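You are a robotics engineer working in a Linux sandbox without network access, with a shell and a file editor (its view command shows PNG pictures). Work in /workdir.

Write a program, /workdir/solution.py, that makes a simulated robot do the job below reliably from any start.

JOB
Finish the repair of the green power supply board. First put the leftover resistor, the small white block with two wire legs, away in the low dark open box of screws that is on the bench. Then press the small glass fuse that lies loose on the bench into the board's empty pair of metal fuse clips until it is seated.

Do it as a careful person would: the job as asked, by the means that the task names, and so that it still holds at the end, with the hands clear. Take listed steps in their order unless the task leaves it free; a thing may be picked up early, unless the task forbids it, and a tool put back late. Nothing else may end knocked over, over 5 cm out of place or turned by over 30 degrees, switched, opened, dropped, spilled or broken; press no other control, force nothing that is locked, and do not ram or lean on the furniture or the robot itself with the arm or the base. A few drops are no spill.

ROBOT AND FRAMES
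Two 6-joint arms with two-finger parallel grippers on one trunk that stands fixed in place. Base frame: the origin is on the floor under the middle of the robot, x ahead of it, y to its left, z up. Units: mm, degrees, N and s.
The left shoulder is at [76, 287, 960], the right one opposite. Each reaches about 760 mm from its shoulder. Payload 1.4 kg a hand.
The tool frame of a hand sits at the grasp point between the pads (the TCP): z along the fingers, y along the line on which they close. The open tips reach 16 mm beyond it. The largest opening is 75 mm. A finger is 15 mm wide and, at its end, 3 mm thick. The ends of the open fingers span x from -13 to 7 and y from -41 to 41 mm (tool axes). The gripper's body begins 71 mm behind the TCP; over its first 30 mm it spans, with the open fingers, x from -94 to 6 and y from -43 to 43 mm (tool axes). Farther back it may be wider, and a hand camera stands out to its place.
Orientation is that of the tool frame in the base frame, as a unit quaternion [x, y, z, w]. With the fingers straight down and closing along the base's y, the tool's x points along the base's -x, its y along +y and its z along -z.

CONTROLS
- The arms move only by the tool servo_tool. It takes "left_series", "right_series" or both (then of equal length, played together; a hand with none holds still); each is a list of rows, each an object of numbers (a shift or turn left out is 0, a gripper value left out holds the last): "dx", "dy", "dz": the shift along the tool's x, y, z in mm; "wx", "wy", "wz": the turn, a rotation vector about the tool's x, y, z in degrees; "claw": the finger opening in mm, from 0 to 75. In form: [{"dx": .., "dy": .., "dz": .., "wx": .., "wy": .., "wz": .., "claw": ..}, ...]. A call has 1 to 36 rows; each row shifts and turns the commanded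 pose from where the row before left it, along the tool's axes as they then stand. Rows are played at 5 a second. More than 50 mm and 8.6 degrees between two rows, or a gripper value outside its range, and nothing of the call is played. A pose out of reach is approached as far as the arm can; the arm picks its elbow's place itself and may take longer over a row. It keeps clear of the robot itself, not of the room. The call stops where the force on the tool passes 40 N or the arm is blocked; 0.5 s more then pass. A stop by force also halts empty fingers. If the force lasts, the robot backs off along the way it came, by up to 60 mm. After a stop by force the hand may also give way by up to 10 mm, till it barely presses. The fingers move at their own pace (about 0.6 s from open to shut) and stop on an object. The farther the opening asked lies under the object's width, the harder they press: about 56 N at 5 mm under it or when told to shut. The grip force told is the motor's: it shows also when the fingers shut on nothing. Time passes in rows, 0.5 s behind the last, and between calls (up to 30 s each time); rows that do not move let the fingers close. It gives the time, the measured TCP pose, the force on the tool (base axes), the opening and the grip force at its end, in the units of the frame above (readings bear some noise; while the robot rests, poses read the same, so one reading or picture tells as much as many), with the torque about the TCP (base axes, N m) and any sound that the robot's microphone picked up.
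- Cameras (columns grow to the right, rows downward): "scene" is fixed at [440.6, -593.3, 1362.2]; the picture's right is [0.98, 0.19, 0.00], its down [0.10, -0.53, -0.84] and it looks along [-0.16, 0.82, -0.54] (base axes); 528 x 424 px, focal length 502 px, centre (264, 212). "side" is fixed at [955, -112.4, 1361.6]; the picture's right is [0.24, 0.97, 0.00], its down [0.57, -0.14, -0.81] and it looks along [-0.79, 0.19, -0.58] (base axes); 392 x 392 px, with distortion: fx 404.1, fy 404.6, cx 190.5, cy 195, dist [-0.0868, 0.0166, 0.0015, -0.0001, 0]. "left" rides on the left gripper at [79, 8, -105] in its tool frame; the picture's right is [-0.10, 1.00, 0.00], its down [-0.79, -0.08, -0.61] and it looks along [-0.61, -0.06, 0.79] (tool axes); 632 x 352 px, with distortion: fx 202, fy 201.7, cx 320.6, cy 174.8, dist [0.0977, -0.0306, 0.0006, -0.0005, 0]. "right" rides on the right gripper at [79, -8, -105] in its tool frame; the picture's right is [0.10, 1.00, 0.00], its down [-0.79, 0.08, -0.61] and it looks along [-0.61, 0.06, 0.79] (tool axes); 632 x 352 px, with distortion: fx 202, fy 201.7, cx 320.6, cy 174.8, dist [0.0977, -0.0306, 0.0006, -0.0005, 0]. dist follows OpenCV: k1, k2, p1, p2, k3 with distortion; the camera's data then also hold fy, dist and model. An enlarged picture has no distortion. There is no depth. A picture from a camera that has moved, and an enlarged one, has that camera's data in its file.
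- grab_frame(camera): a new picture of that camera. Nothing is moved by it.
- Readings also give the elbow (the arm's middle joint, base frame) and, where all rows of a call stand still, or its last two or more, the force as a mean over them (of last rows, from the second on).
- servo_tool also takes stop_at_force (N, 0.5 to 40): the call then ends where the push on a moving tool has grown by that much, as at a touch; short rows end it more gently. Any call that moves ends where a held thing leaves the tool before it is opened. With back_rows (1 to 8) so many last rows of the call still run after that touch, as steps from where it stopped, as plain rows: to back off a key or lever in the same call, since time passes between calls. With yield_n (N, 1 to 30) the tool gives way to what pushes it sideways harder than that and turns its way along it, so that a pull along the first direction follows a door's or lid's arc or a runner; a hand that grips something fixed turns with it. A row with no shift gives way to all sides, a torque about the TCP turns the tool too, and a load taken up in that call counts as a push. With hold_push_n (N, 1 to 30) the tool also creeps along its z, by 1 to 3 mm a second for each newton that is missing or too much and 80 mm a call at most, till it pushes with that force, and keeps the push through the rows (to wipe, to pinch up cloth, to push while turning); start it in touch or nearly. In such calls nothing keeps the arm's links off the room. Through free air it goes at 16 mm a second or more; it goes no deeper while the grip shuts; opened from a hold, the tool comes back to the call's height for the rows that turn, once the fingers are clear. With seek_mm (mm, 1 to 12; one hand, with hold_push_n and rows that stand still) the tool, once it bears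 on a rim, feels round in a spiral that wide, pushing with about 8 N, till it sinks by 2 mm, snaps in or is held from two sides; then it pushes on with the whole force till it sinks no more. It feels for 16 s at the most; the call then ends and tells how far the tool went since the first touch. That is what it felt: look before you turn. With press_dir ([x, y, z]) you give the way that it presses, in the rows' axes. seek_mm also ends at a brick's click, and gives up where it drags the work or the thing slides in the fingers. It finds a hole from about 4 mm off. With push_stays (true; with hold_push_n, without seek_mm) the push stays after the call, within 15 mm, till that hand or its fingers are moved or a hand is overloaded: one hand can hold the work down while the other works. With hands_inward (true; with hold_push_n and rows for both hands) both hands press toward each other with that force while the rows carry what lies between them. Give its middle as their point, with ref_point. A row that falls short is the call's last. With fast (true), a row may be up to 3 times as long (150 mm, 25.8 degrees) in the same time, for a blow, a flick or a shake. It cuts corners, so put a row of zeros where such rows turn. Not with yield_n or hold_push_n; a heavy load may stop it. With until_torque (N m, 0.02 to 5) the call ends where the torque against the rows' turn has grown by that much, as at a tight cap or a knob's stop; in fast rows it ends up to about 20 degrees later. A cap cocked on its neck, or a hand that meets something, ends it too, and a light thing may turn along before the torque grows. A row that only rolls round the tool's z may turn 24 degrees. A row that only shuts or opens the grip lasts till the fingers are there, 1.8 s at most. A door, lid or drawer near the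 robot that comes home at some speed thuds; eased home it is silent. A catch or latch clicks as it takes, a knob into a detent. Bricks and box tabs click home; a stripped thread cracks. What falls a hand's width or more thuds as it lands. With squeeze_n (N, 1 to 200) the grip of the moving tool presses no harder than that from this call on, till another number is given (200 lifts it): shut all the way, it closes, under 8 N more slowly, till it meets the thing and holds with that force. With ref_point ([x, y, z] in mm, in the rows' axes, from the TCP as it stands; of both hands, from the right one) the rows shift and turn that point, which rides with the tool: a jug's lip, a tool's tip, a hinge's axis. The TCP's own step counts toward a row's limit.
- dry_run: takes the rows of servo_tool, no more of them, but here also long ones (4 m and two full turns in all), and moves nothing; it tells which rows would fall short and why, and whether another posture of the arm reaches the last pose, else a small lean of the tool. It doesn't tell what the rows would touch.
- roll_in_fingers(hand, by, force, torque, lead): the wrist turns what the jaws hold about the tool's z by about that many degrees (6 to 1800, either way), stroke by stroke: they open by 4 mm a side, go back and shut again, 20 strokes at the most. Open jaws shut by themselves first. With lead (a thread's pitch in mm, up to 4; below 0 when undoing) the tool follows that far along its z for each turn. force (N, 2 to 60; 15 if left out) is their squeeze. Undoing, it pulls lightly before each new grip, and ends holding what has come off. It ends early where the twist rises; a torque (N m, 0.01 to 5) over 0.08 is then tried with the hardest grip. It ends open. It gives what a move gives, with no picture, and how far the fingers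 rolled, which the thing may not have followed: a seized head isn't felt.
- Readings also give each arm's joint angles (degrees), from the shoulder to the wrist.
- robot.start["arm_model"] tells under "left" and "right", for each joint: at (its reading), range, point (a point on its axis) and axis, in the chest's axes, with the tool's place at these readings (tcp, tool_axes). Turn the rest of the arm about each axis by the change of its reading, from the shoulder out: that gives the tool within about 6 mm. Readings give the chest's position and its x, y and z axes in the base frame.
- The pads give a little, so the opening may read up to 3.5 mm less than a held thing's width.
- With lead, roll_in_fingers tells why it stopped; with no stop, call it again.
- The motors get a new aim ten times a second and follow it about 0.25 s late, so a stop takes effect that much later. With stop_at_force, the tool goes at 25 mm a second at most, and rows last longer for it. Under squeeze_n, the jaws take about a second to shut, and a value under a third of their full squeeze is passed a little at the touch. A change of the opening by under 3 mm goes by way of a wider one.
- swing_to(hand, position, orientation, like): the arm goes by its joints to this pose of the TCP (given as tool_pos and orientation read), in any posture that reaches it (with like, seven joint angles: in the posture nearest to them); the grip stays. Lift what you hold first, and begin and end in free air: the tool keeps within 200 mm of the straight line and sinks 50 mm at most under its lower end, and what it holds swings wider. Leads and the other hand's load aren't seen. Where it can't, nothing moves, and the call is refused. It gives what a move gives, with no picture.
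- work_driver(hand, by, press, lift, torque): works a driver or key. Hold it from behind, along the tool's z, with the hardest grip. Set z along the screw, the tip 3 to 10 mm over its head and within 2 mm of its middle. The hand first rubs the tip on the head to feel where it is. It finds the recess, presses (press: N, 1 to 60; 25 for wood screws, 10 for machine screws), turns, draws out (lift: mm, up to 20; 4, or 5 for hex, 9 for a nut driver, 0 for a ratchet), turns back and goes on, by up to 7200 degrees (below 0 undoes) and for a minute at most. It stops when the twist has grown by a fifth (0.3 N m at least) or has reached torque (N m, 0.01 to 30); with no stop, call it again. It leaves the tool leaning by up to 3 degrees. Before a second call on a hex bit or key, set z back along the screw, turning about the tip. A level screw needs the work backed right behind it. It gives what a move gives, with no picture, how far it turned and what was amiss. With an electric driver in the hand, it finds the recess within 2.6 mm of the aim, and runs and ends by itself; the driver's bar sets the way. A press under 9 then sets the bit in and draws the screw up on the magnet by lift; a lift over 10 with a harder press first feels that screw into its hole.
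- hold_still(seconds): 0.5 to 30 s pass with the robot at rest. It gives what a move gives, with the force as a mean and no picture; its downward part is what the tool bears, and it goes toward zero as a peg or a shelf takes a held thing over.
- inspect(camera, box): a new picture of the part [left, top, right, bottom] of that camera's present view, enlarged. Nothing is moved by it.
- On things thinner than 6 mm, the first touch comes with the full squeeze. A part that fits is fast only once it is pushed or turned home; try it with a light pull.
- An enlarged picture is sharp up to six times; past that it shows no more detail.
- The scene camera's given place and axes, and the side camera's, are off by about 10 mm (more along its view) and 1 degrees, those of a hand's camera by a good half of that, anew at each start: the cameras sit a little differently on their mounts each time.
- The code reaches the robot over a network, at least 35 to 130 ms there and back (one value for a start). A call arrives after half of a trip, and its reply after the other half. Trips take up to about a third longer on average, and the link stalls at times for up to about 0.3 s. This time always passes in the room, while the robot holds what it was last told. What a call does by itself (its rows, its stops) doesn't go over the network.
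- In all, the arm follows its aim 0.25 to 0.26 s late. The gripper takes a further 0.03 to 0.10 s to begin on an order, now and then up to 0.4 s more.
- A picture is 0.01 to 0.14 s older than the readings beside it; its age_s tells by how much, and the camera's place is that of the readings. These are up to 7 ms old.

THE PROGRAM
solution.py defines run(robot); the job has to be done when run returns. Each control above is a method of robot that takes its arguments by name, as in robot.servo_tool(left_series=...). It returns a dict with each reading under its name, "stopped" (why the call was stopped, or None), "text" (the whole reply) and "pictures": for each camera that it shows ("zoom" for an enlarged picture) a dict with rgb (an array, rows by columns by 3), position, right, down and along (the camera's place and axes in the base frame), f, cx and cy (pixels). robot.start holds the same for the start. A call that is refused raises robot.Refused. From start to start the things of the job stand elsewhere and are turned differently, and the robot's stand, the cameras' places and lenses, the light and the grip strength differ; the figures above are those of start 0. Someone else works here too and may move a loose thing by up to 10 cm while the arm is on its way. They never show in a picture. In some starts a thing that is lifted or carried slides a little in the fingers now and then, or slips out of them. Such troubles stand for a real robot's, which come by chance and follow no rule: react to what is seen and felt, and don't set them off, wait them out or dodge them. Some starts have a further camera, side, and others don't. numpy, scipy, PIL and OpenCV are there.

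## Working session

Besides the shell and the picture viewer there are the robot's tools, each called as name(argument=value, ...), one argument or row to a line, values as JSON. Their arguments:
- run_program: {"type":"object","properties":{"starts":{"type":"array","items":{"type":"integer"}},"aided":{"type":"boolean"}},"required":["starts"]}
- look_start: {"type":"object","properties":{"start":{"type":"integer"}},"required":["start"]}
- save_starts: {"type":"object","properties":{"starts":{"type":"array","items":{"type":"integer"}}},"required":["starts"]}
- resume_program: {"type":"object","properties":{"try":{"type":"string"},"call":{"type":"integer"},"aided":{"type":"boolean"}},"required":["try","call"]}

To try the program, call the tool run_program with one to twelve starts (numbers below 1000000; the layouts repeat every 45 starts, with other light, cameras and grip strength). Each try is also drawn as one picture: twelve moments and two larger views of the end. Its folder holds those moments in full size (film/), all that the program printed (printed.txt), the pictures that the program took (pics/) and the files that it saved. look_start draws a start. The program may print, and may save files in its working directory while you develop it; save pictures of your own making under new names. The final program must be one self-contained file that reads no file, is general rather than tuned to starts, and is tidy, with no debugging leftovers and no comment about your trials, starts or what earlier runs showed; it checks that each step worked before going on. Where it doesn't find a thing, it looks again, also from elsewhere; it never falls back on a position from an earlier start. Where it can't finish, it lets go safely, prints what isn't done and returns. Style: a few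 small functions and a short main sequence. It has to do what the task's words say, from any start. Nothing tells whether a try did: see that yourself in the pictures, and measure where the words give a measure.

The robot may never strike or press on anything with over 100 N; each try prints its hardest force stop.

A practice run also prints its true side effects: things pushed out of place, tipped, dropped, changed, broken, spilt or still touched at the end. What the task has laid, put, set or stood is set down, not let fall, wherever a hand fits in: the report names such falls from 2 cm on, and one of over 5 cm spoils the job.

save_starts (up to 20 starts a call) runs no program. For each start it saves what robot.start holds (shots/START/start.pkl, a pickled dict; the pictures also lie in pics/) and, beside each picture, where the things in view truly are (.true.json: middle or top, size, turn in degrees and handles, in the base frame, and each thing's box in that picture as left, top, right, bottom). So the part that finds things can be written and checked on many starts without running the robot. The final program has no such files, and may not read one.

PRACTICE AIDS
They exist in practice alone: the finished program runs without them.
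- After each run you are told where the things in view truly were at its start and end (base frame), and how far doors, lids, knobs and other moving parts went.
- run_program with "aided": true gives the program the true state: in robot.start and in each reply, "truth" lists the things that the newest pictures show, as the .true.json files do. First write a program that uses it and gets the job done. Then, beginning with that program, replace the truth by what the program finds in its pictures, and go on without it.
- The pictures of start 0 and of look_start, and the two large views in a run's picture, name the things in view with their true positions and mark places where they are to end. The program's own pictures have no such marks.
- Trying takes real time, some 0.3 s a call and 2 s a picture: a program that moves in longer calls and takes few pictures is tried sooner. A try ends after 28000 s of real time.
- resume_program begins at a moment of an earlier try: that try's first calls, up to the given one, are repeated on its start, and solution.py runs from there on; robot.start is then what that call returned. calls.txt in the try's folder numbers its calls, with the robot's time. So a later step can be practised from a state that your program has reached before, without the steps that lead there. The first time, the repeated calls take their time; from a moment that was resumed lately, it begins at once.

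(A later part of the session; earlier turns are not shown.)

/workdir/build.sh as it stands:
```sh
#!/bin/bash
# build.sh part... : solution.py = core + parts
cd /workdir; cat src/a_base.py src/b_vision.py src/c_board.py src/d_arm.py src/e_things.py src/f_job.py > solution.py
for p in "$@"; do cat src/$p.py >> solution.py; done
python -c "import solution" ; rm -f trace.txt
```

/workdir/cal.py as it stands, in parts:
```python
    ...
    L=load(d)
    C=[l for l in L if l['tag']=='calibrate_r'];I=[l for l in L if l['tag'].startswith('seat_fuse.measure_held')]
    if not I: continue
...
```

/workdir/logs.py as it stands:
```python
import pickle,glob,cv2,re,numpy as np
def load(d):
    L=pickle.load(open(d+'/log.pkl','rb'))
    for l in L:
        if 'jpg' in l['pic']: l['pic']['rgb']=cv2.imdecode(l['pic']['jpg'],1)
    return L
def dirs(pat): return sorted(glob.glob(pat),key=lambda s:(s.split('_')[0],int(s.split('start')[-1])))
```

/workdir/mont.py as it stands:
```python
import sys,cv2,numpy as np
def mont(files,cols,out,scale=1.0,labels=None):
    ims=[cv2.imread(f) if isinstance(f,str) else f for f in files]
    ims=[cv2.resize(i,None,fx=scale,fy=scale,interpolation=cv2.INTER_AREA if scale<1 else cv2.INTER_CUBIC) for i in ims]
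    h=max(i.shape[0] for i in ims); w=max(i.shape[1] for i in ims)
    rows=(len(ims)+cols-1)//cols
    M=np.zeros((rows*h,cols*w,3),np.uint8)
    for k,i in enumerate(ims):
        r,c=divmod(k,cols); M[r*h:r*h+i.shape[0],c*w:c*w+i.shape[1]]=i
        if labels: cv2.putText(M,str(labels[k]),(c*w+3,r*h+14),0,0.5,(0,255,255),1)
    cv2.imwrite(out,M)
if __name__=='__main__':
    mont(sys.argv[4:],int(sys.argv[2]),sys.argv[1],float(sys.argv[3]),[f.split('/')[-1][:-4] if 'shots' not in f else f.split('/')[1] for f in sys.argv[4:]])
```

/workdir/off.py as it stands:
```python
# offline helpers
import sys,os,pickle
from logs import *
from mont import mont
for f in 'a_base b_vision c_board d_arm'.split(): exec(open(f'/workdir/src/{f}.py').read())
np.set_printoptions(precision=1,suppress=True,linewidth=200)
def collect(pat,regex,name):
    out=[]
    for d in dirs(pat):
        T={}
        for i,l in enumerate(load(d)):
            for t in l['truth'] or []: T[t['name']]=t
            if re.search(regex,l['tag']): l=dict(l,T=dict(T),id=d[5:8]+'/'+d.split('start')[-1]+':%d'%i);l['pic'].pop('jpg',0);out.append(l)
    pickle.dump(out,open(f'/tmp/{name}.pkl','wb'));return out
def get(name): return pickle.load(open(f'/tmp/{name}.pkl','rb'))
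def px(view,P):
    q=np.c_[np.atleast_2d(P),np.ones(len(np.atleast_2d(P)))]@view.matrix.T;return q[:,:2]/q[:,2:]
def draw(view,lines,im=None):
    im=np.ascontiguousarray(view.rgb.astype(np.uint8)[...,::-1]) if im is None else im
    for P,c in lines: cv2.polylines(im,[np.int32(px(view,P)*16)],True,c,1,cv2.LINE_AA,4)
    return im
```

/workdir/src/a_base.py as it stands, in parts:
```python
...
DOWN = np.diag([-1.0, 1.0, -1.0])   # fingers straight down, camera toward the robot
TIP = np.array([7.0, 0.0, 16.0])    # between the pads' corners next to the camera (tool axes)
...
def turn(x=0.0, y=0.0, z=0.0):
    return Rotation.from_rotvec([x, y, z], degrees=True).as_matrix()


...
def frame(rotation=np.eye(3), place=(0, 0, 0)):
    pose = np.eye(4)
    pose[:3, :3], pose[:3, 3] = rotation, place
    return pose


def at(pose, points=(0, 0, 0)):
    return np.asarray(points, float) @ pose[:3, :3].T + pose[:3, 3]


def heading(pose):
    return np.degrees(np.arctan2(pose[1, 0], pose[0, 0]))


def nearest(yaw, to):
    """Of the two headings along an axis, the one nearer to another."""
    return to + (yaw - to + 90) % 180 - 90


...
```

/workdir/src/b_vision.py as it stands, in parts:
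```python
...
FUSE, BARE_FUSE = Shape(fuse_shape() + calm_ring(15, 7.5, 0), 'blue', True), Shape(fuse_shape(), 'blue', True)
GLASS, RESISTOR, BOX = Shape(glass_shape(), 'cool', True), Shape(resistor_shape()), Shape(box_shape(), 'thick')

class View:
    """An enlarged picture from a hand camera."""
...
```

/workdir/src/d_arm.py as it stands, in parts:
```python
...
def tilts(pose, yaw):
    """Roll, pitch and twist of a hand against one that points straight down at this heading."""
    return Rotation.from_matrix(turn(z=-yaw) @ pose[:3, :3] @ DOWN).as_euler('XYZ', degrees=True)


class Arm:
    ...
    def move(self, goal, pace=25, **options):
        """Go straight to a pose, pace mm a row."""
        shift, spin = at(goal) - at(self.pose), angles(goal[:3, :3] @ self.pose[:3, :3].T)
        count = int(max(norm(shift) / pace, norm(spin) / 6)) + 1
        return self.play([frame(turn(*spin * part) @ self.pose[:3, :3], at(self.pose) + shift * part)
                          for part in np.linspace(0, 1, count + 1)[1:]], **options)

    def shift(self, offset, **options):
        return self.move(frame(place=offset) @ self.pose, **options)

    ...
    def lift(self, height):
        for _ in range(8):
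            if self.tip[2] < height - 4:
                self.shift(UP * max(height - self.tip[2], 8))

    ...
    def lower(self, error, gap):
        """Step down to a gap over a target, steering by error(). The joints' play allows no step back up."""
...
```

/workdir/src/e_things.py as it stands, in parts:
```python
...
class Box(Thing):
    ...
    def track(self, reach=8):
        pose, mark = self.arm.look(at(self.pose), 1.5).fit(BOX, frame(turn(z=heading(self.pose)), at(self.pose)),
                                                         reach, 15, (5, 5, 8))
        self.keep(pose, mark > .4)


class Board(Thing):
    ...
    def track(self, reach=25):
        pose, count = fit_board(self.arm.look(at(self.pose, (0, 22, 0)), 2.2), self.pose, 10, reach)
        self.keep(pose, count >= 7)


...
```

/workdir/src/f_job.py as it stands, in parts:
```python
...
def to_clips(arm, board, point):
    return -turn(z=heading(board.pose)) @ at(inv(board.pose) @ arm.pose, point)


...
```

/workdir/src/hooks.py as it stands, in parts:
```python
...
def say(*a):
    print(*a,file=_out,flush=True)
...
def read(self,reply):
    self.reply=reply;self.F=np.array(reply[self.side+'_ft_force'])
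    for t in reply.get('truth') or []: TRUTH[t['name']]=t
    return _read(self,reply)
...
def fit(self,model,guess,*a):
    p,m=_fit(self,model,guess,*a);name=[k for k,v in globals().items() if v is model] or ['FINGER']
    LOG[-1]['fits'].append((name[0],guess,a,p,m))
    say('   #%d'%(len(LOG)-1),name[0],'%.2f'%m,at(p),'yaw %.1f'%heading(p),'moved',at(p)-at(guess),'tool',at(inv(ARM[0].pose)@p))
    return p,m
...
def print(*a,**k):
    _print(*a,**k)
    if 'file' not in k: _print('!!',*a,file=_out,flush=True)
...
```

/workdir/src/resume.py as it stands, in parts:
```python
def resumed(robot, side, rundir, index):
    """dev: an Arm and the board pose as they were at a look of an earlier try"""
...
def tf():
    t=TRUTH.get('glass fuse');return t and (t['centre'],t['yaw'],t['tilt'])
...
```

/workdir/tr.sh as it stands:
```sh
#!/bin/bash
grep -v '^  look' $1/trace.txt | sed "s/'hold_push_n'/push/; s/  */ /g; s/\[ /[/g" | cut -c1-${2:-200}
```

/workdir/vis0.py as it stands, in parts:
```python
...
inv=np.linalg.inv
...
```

```bash
cd /workdir
grep -E " 11[3-6]\.[0-9] s" runs/027_start10/calls.txt | head; grep -n "look 7[6-9]" runs/027_start10/trace.txt | cut -c1-50; ./tr.sh runs/027_start10 120 | grep -A1 "^t11[3-5]"
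cat > src/x6.py <<'E'

def _run(robot):
    A,B=resumed(robot,'right','027_start10',78)
    def error():
        B.track();return to_clips(A,B,TIP-(2.8,0,0))
    for lean in (22,27,32,37):
        A.lift(B.pose[2,3]+30);B.track()
        yaw=nearest(heading(B.pose),heading(A.pose@frame(DOWN)))
        r,p,t=tilts(inv(B.pose)@A.pose,nearest(0,yaw-heading(B.pose)))
        R=turn(z=yaw);D=R@turn(-r,-lean-p,0)@R.T
        A.move(frame(D,A.tip-D@A.tip)@A.pose)
        A.lower(error,12);A.snapped=False
        for k in range(6):
            e=error();A.shift(np.r_[.6*e[:2],-3])
            if A.snapped: break
        B.track();say('LEAN',lean,A.snapped,tf())
    A.lift(B.pose[2,3]+30)
E
./build.sh hooks resume x6
```

```text
161 113.6 s servo_tool
162 113.7 s inspect
163 114.7 s servo_tool
164 114.8 s inspect
165 115.6 s servo_tool
166 115.7 s inspect
167 116.6 s servo_tool
168 116.6 s inspect
253:  look 76 lay_in_clips.lower.track_r [433.1  1
256:  look 77 lay_in_clips.lower.track_r [433.5  1
259:  look 78 lay_in_clips.lower.track_r [433.3  1
262:  look 79 lay_in_clips.lower.track_r [433.1  1
t113.6 r lay_in_clips.lower.shift d [0.4 -0.3 -4.3] got [1. 0.3 -0.9] tip [415.3 30.2 843.8] F [1.9 1.9 1.8] w 4.2 
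 #77 BOARD 22 [416.2 32.4 822.3] yaw -128.9 tip [-0.1 -0.5 21.6] tilts [-1.6 -16.1 -0.2] fuse [-1.6 -0.5 24.1] [0.3 -3.7
t114.7 r lay_in_clips.lower.shift d [-0.3 -0.9 -4. ] got [-1. -1.1 -4.1] tip [414.4 30.1 839.8] F [5.4 4.8 1.5] w 4.2 
 #78 BOARD 23 [416. 31.9 822.4] yaw -129.0 tip [1.3 -0.7 16.9] tilts [-1.5 -16. -0.1] fuse [-0.1 -0.7 19.3] [0.2 -3.8]
t115.6 r lay_in_clips.lower.shift d [0.3 -0.3 -3. ] got [0.5 -0.9 -1.2] tip [414.7 29.2 837.9] F [0.1 0.2 0.6] w 4.2 
 #79 BOARD 22 [416.3 31.6 822.3] yaw -128.9 tip [1.1 -0.7 15.8] tilts [-1.6 -16.1 -0.2] fuse [-0.4 -0.8 18.3] [0.3 -3.8]
```

resume_program(
  try="027_start10",
  call=164,
  aided=true,
)

```text
start 10: the program ran to its end; ended at 180 s after 139 calls; force stops 0; side effects: fuse is still touched; picture: runs/029_start10/film.png
truly, at the start (base frame, mm): power resistor middle [462.0, 145.0, 784.0], turned 10.0 degrees; box of wood screws middle [573.0, 282.0, 806.0], turned 155.0 degrees; power supply board middle [464.0, 2.0, 813.0], turned -128.0 degrees; glass fuse middle [440.0, -130.0, 783.0], turned -90.0 degrees; right bench drawer middle [531.0, -325.0, 666.0], slid to 0.0 (shut 0.0, open 300.0); board wire middle [367.0, -43.0, 792.0]; board wire middle [363.0, -35.0, 792.0]; fan rotor middle [468.0, -2.0, 797.0], turned to 0.0 degrees (shut 0.0, open 360.0); charging plug middle [719.0, -348.0, 784.0], turned -165.0 degrees; mobile phone middle [740.0, -425.0, 784.0], turned -165.0 degrees; iron cord middle [752.0, -161.0, 788.0]; air gun hose middle [727.0, -56.0, 811.0]
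truly, at the end (base frame, mm): power resistor middle [579.0, 280.0, 787.0], turned -23.0 degrees; box of wood screws middle [573.0, 282.0, 806.0], turned 155.0 degrees; power supply board middle [462.0, 1.0, 813.0], turned -126.0 degrees; glass fuse middle [419.0, 16.0, 823.0], turned -128.0 degrees; fan rotor middle [467.0, -2.0, 797.0], turned to -0.2 degrees (shut 0.0, open 360.0); board wire middle [363.0, -36.0, 792.0]; board wire middle [367.0, -44.0, 792.0]; air gun hose middle [727.0, -56.0, 811.0]; iron cord middle [752.0, -161.0, 788.0]; right bench drawer middle [531.0, -325.0, 666.0], slid to 0.0 (shut 0.0, open 300.0); air heat knob middle [816.0, 86.0, 848.0], turned to 0.0 degrees (shut 0.0, open 270.0); air flow knob middle [834.0, 39.0, 848.0], turned to 135.0 degrees (shut 0.0, open 270.0); air switch middle [836.0, 61.0, 809.0], turned to -12.0 degrees (shut -12.0, open 12.0); left bench drawer middle [531.0, 385.0, 666.0], slid to 0.0 (shut 0.0, open 300.0); iron switch middle [850.0, 24.0, 809.0], turned to -12.0 degrees (shut -12.0, open 12.0); iron heat knob middle [851.0, -7.0, 848.0], turned to 0.0 degrees (shut 0.0, open 270.0)
truly, parts that move: right bench drawer slides from 0 (shut) to 300 (open) mm: 0 at the start, 0 to 0 on the way, 0 at the end; fan rotor turns from 0 (shut) to 360 (open) degrees: 0 at the start, -0.2 to 0 on the way, -0.2 at the end; left bench drawer slides from 0 (shut) to 300 (open) mm: 0 at the start, 0 to 0 on the way, 0 at the end; air heat knob turns from 0 (shut) to 270 (open) degrees: 0 at the start, 0 to 0 on the way, 0 at the end; air flow knob turns from 0 (shut) to 270 (open) degrees: 135 at the start, 135 to 135 on the way, 135 at the end; air switch turns from -12 (shut) to 12 (open) degrees: -12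 at the start, -12 to -12 on the way, -12 at the end; iron switch turns from -12 (shut) to 12 (open) degrees: -12 at the start, -12 to -12 on the way, -12 at the end; iron heat knob turns from 0 (shut) to 270 (open) degrees: 0 at the start, 0 to 0 on the way, 0 at the end
Traceback (most recent call last):
  File "solution.py", line 766, in run
    try: _run(robot)
         ~~~~^^^^^^^
  File "solution.py", line 799, in _run
    e=error();A.shift(np.r_[.6*e[:2],-3])
  File "solution.py", line 790, in error
    B.track();return to_clips(A,B,TIP-(2.8,0,0))
    ~~~~~~~^^
  File "solution.py", line 502, in track
    self.keep(pose, count >= 7)
    ~~~~~~~~~^^^^^^^^^^^^^^^^^^
  File "solution.py", line 475, in keep
    raise Trouble(f'the {self.name} is not where it was')
<run_path>.Trouble: the board is not where it was
```

```bash
cd /workdir; cat > cmp.py <<'E'
import sys,re
# compact trace: join each move with the following BOARD line
o=[]
for l in open(sys.argv[1]+'/trace.txt'):
    l=re.sub(r'\s+',' ',l).replace('[ ','[').strip()
    if l.startswith('look'): continue
    m=re.match(r'(t[\d.]+) (\w) (\S*) ?d (\[.*?\]) got (\[.*?\]) tip \[.*? (\S+) ?\] F (\[.*?\]) w (\S+)(.*)',l)
    if m: o.append('%s %s d%s g%s z%s F%s w%s%s'%(m[1],m[3].split('.')[-2 if m[3].endswith('shift') and '.' in m[3] else -1],m[4],m[5],m[6],m[7],m[8],m[9].replace("'hold_push_n'",'push')));continue
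    m=re.match(r'(#\d+) BOARD (\d+) .*?tip (.*)',l)
    if m: l=' %s B%s tip%s'%(m[1],m[2],m[3].replace('tilts ',''))
    if l.startswith((' #','#')) and o and len(o[-1])<130: o[-1]+=' |'+l
    else: o.append(l)
print('\n'.join(o))
E
python cmp.py runs/029_start10 | grep -B7 LEAN
```

```text
 #12 B19 tip[2.6 0.5 9.3] [-0.8 -23.3 -0.5] fuse [1.4 0.4 12. ] [0.4 3.5]
t128.6 shift d[-0.2 0.2 -3. ] g[-0. -0.6 -2.8] z830.5 F[-0.7 -0.2 0.9] w4.2 | #13 B18 tip[2.6 0.3 6.7] [-0.9 -23.4 -0.6] fuse [1.4 0.2 9.3] [0.5 3.6]
t129.5 shift d[-0.1 0.1 -3. ] g[0.1 -0.7 -2.8] z827.9 F[1.3 1.6 3.7] w4.2 | #14 B18 tip[2. 0.3 3.9] [-0.9 -23.5 -0.6] fuse [0.9 0.2 6.5] [0.5 3.6]
t130.4 shift d[-0.3 -0.2 -3. ] g[0.3 -1.2 -0.2] z827.6 F[1.5 1.5 4. ] w4.2 | #15 B18 tip[2. 0.2 4. ] [-0.8 -23.4 -0.6] fuse [0.9 0.2 6.6] [0.5 3.6]
t131.3 shift d[-0.3 -0.2 -3. ] g[0. -0.8 -0.1] z827.4 F[2.2 2.4 6.1] w4.2 | #16 B18 tip[2.2 0.3 4. ] [-0.8 -23.5 -0.5] fuse [1. 0.2 6.6] [0.4 3.7]
t132.2 shift d[-0.3 -0.1 -3. ] g[-0.4 -1. -0.6] z826.8 F[3.5 1.3 9.1] w4.2 | #17 B18 tip[2.1 0.4 4. ] [-0.8 -23.6 -0.5] fuse [1. 0.3 6.6] [0.4 3.8]
t133.2 shift d[-0.3 -0.1 -3. ] g[0.5 -1.9 -0.4] z826.6 F[2.4 2.5 8.9] w4.2 | #18 B18 tip[2.3 0.3 4.1] [-0.7 -23.6 -0.4] fuse [1.2 0.3 6.7] [0.3 3.8]
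LEAN 22 False ([420.0, 17.0, 821.0], -128.0, 6)
--
 #30 B16 tip[1.9 0.4 9. ] [-0.8 -28.5 -0.9] fuse [1. 0.4 11.7] [0.7 8.7]
t146.1 shift d[-0.4 -0.1 -3. ] g[-0. -0. -3.] z831.6 F[-0.4 -0.2 3.5] w4.2 | #31 B17 tip[1.5 0.6 6.6] [-0.7 -28.7 -0.8] fuse [0.5 0.5 9.3] [0.6 8.8]
t147.0 shift d[-0.6 -0.3 -3. ] g[-0.6 -1.3 -3.6] z828.7 F[3. 3.9 1.5] w4.2 | #32 B16 tip[2.3 0.2 3.1] [-0.7 -28.7 -0.8] fuse [1.3 0.2 5.9] [0.6 8.9]
t147.9 shift d[-0.2 -0. -3. ] g[-0.2 -0.7 -0.7] z828.2 F[1.6 0.8 3.7] w4.2 | #33 B15 tip[2.1 0.2 3. ] [-0.8 -28.7 -0.8] fuse [1.2 0.2 5.7] [0.7 8.8]
t148.8 shift d[-0.2 -0.1 -3. ] g[0.1 -0.9 -0.8] z827.8 F[1.3 2.4 5.9] w4.2 | #34 B17 tip[2.2 0.3 3.1] [-0.7 -28.8 -0.7] fuse [1.3 0.3 5.8] [0.6 8.9]
t149.8 shift d[-0.2 -0. -3. ] g[-0.2 -0.5 -0.7] z827.6 F[1.6 1.1 7.3] w4.2 | #35 B16 tip[2.2 0.2 3.1] [-0.7 -28.8 -0.8] fuse [1.3 0.2 5.8] [0.6 8.9]
t150.7 shift d[-0.2 0. -3. ] g[0.2 -0.9 -0.8] z827.3 F[1.4 0.2 9. ] w4.2 | #36 B16 tip[2.1 0.3 2.9] [-0.8 -28.9 -0.8] fuse [1.2 0.3 5.6] [0.6 9.1]
LEAN 27 False ([419.0, 16.0, 820.0], -128.0, 12)
--
 #48 B14 tip[2.5 0.2 8.7] [-0.3 -33.6 -0.9] fuse [1.8 0.2 11.4] [0.8 13.6]
t163.6 shift d[-0. 0.2 -3. ] g[-0.7 -1.4 -3.5] z832.1 F[-1.7 -0.7 3.7] w4.2 | #49 B15 tip[2.8 0.1 5.5] [-0.4 -33.7 -1. ] fuse [2.2 0.1 8.3] [0.9 13.7]
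t164.5 shift d[0.1 0.3 -3. ] g[0.3 -0.3 -2.1] z830.2 F[-0.2 1.4 3.7] w4.2 | #50 B12 tip[0.9 0.1 3.2] [-0.8 -33.7 -1.5] fuse [0.3 0.1 6. ] [1.2 13.7]
t165.4 shift d[-0.6 -0.6 -3. ] g[-0.1 -0.6 -0.2] z830.1 F[0.3 0.5 4.3] w4.2 | #51 B12 tip[1.8 0.3 3.9] [-0.4 -33.8 -1. ] fuse [1.2 0.3 6.6] [0.9 13.8]
t166.3 shift d[-0.4 -0.1 -3. ] g[1. 0.1 -0.2] z830.2 F[2.9 2.1 5. ] w4.2 | #52 B12 tip[-0.2 0.6 4. ] [-0.4 -34.4 -0.9] fuse [-0.8 0.6 6.8] [0.7 14.4]
t167.3 shift d[-1.2 -0.9 -3. ] g[-0.2 -0.8 -0.6] z830.1 F[-0.4 0.7 6.7] w4.2 | #53 B11 tip[-0.5 0.6 4. ] [-0.4 -34.7 -1. ] fuse [-1.1 0.6 6.8] [0.8 14.7]
t168.2 shift d[-1.3 -1.1 -3. ] g[-0.5 -0.6 -0.9] z829.7 F[0.3 -0.6 10.1] w4.2 | #54 B11 tip[-3.5 0.9 2.6] [-0.6 -35.7 -1.2] fuse [-4. 1. 5.4] [1. 15.6]
LEAN 32 False ([421.0, 18.0, 821.0], -128.0, 18)
```

```bash
cd /workdir
cat > poly.py <<'E'
exec(open('off.py').read())
from scipy.ndimage import map_coordinates
from scipy.optimize import minimize
for d in dirs('runs/02[017]_*'):
    L=load(d);I=[l for l in L if l['tag'].startswith('seat_fuse.measure_held')]
    if not I: continue
    l=I[0];v=View(l['pic'],l['camera']);g=l['pose']@l['held']
    p,m=v.fit(GLASS,g,5,0,(0,6,2));p=frame(g[:3,:3],at(p))
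    # near end face plane
    s=np.sign(at(inv(p),v.eye)[0]);sh=np.log(v.rgb[...,1]+8)
    A=np.radians(np.arange(0,360,2.));r=np.arange(1.9,3.4,.02)
    def edge(c):
        P=np.stack(np.broadcast_arrays(s*10.,c[0]+r[None]*np.cos(A)[:,None],c[1]+r[None]*np.sin(A)[:,None]),-1)
        q=px(v,at(p,P.reshape(-1,3)));I=map_coordinates(sh,q.T[::-1],order=3).reshape(len(A),-1)
        G=np.abs(np.gradient(I,axis=1))**3;return (G*r).sum(1)/G.sum(1),G.sum(1)
    c=np.zeros(2)
    for k in range(6):
        e,w=edge(c);c+=2*np.array([(e*np.cos(A)).mean(),(e*np.sin(A)).mean()])
    low=np.c_[[f(k*A) for k in range(5) for f in (np.cos,np.sin)]].T;e=e-low@np.linalg.lstsq(low,e,rcond=None)[0];e=e.clip(-.07,.07)
    H={n:(e*np.exp(-1j*n*A)).mean()*2 for n in range(8,30)}
    best=sorted(H,key=lambda n:-abs(H[n]))[:2]
    print(d[5:],'tilt',[t['tilt'] for t in l['truth'] if 'fuse' in t['name']],'%.2f'%m,[(n,round(abs(H[n]),3),round(-np.angle(H[n],deg=True)/n,1)) for n in best])
E
python poly.py | sed 's/np.float64//g'
```

```text
020_start0 tilt [9] 0.65 [(14, (0.015), (10.0)), (10, (0.013), (9.0))]
020_start3 tilt [0] 0.60 [(9, (0.02), (-6.2)), (17, (0.011), (-5.4))]
021_start1 tilt [44] 0.55 [(12, (0.02), (-0.4)), (9, (0.017), (9.6))]
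021_start2 tilt [44] 0.70 [(14, (0.018), (-6.4)), (10, (0.017), (4.9))]
021_start4 tilt [24] 0.70 [(8, (0.026), (-19.5)), (9, (0.021), (-8.1))]
021_start5 tilt [3] 0.74 [(8, (0.024), (-2.8)), (14, (0.018), (-3.5))]
021_start8 tilt [4] 0.66 [(9, (0.026), (-5.0)), (14, (0.025), (-3.7))]
021_start9 tilt [1] 0.61 [(10, (0.021), (5.8)), (14, (0.018), (-2.3))]
027_start1 tilt [5] 0.65 [(14, (0.018), (-1.0)), (11, (0.014), (12.4))]
027_start7 tilt [83] 0.63 [(9, (0.016), (-8.1)), (8, (0.014), (-19.8))]
027_start10 tilt [3] 0.74 [(9, (0.021), (-4.4)), (14, (0.015), (-0.0))]
027_start11 tilt [150] 0.62 [(8, (0.024), (-19.6)), (11, (0.017), (-7.2))]
027_start25 tilt [8] 0.56 [(14, (0.016), (-7.5)), (10, (0.015), (8.8))]
027_start34 tilt [3] 0.53 [(14, (0.022), (-0.9)), (9, (0.013), (-0.6))]
```

```bash
cd /workdir
cat show.py | head -30; ./tr.sh runs/027_start34 150 | grep -B5 "box is not where"; ./tr.sh runs/027_start34 150 | grep -B3 "board is not where";  cat > sh.py <<'E'
# sh.py run:idx run:idx ... [cols] [scale]: pictures with fitted axes
exec(open('off.py').read())
A=sys.argv[1:];sc=float(A.pop());cols=int(A.pop());ims=[];C={}
for a in A:
    r,I=a.split(':');d='runs/%s_start%s'%tuple(r.split('/'));L=C.setdefault(d,None) or load(d);C[d]=L
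    for i in map(int,I.split(',')):
        l=L[i];v=View(l['pic'],l['camera']);ln=[]
        for f in l['fits'][-1:]:
            h={'BOX':(51.5,28),'RESISTOR':(27,4.5),'BOARD':(9.5,3)}.get(f[0],(10,2.6))
            ln.append((at(f[3],[(a*h[0],b*h[1],0) for a,b in((1,1),(1,-1),(-1,-1),(-1,1))]),(0,0,255)))
        im=draw(v,ln);cv2.putText(im,'%s:%d %s'%(r,i,' '.join('%.2f'%f[4] for f in l['fits'][-1:])),(5,25),0,.8,(0,255,255),2);ims.append(cv2.resize(im,None,fx=sc,fy=sc,interpolation=cv2.INTER_AREA))
while len(ims)%cols: ims.append(ims[0]*0)
cv2.imwrite('v/a.png',np.vstack([np.hstack(ims[k:k+cols]) for k in range(0,len(ims),cols)]))
E
```

```text
# show.py 'runs/020_*' regex cols scale [pick: e.g. -1 or 0,-1] ; regex may be list of indices "#3,4,5"
import sys,re,numpy as np
from logs import *
from mont import mont
S=[]
for d in dirs(sys.argv[1]):
    L=load(d);n=d.split('start')[-1]
    if sys.argv[2][0]=='#': s=[(n+':'+i,L[int(i)]) for i in sys.argv[2][1:].split(',')]
    else: s=[(n+':'+str(i),l) for i,l in enumerate(L) if re.search(sys.argv[2],l['tag'])]
    if len(sys.argv)>5: s=[s[int(k)] for k in sys.argv[5].split(',') if -len(s)<=int(k)<len(s)]
    S+=s
mont([np.ascontiguousarray(l['pic']['rgb'][...,::-1]) for i,l in S],int(sys.argv[3]),'v/a.png',float(sys.argv[4]),[f"{i} {l['tag'][-22:]}" for i,l in S])
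t42.4 l lay_in_box.go.travel d [-2.2 5. -51.9] got [-1. 5.6 -49. ] tip [510.9 324.1 866.2] F [1.1 -0.7 3.1] w 8.7 
 #24 BOX 0.49 [538.3 331. 829. ] yaw 14.2 moved [25.2 6.7 1.5] tool [-10.1 0.7 59.3]
 #25 BOX 0.49 [538. 331.3 829.9] yaw 14.5 moved [-0.3 0.3 0.8] tool [-10.1 1. 58.5]
t43.6 l lay_in_box.lower.shift d [14. 3.9 -10.2] got [8.9 4.5 -15.5] tip [519.8 328.5 850.8] F [-7.7 -1.2 -1.1] w 8.7 
 #26 BOX 0.38 [525.9 327.8 829. ] yaw 12.1 moved [-12.2 -3.5 -0.9] tool [7.2 -1.6 38.6]
!! put_away_resistor: the box is not where it was
t121.3 r rise.go.travel d [-0.6 0. 43.9] got [-0.3 0.8 43.6] tip [486.9 -131.6 899.7] F [-1.5 -0.6 -2.7] w 4.2 
t123.2 r lay_in_clips.go.travel d [69. 165.5 7.9] got [74.5 165.6 25.2] tip [566. 39.1 926.4] F [-5.2 -3.3 -0.3] w 4.2 
 #75 BOARD 0 [561.8 43.8 826.7] yaw 107.2 tip [-3.1 -7.2 102.6] tilts [-18.5 -34.6 -0.5] fuse [-0.3 -6.4 105.2] [3. 10.2]
!! seat_fuse: the board is not where it was
--
t190.5 r press_home.lift.shift d [0. 0. 40.] got [0.4 -0.4 16.4] tip [559.5 45. 842. ] F [-12.9 -6.6 -1.1] w 0.0 
t191.3 r press_home.lift.shift d [0. 0. 23.7] got [3.8 3.5 32.9] tip [563.8 48.7 875. ] F [-7.1 -4.4 -0.3] w 0.0 
 #124 BOARD 0 [556. 43.6 823.6] yaw 107.4 tip [3.8 -9.4 48.4] tilts [-14.3 -35.3 0.3]
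!! seat_fuse: the board is not where it was
```

```bash
cd /workdir; ls; cat build.sh; wc -l src/*
```

```text
ba.pkl
ba.py
ba2.py
build.sh
cal.py
canon.pkl
canon.py
clr.py
clr2.py
cmp.py
crop.py
dots.npy
dyn.py
dyn2.py
dyn3.py
ed.py
fv.py
fz.py
kin.py
lib0.py
logs.py
mont.py
off.py
ortho.py
pics
pk.py
poly.py
reach.py
reach2.py
runs
sh.py
shots
show.py
show2.py
solution.py
src
start0
t2.py
t3.py
t4.py
t5.py
t6.py
t7.py
t8.py
t9.py
table.py
tb.py
tb2.py
tb3.py
tg.py
tg2.py
tr.sh
tv.py
tv2.py
tv3.py
tv4.py
v
vis0.py
wire.py
#!/bin/bash
# build.sh part... : solution.py = core + parts
cd /workdir; cat src/a_base.py src/b_vision.py src/c_board.py src/d_arm.py src/e_things.py src/f_job.py > solution.py
for p in "$@"; do cat src/$p.py >> solution.py; done
python -c "import solution" ; rm -f trace.txt
   56 src/a_base.py
  171 src/b_vision.py
   73 src/c_board.py
  151 src/d_arm.py
   83 src/e_things.py
  168 src/f_job.py
   12 src/find_old.py
   66 src/hooks.py
   17 src/resume.py
   16 src/x1.py
  103 src/x2.py
   25 src/x3.py
  121 src/x4.py
   12 src/x5.py
   17 src/x6.py
 1091 total
```

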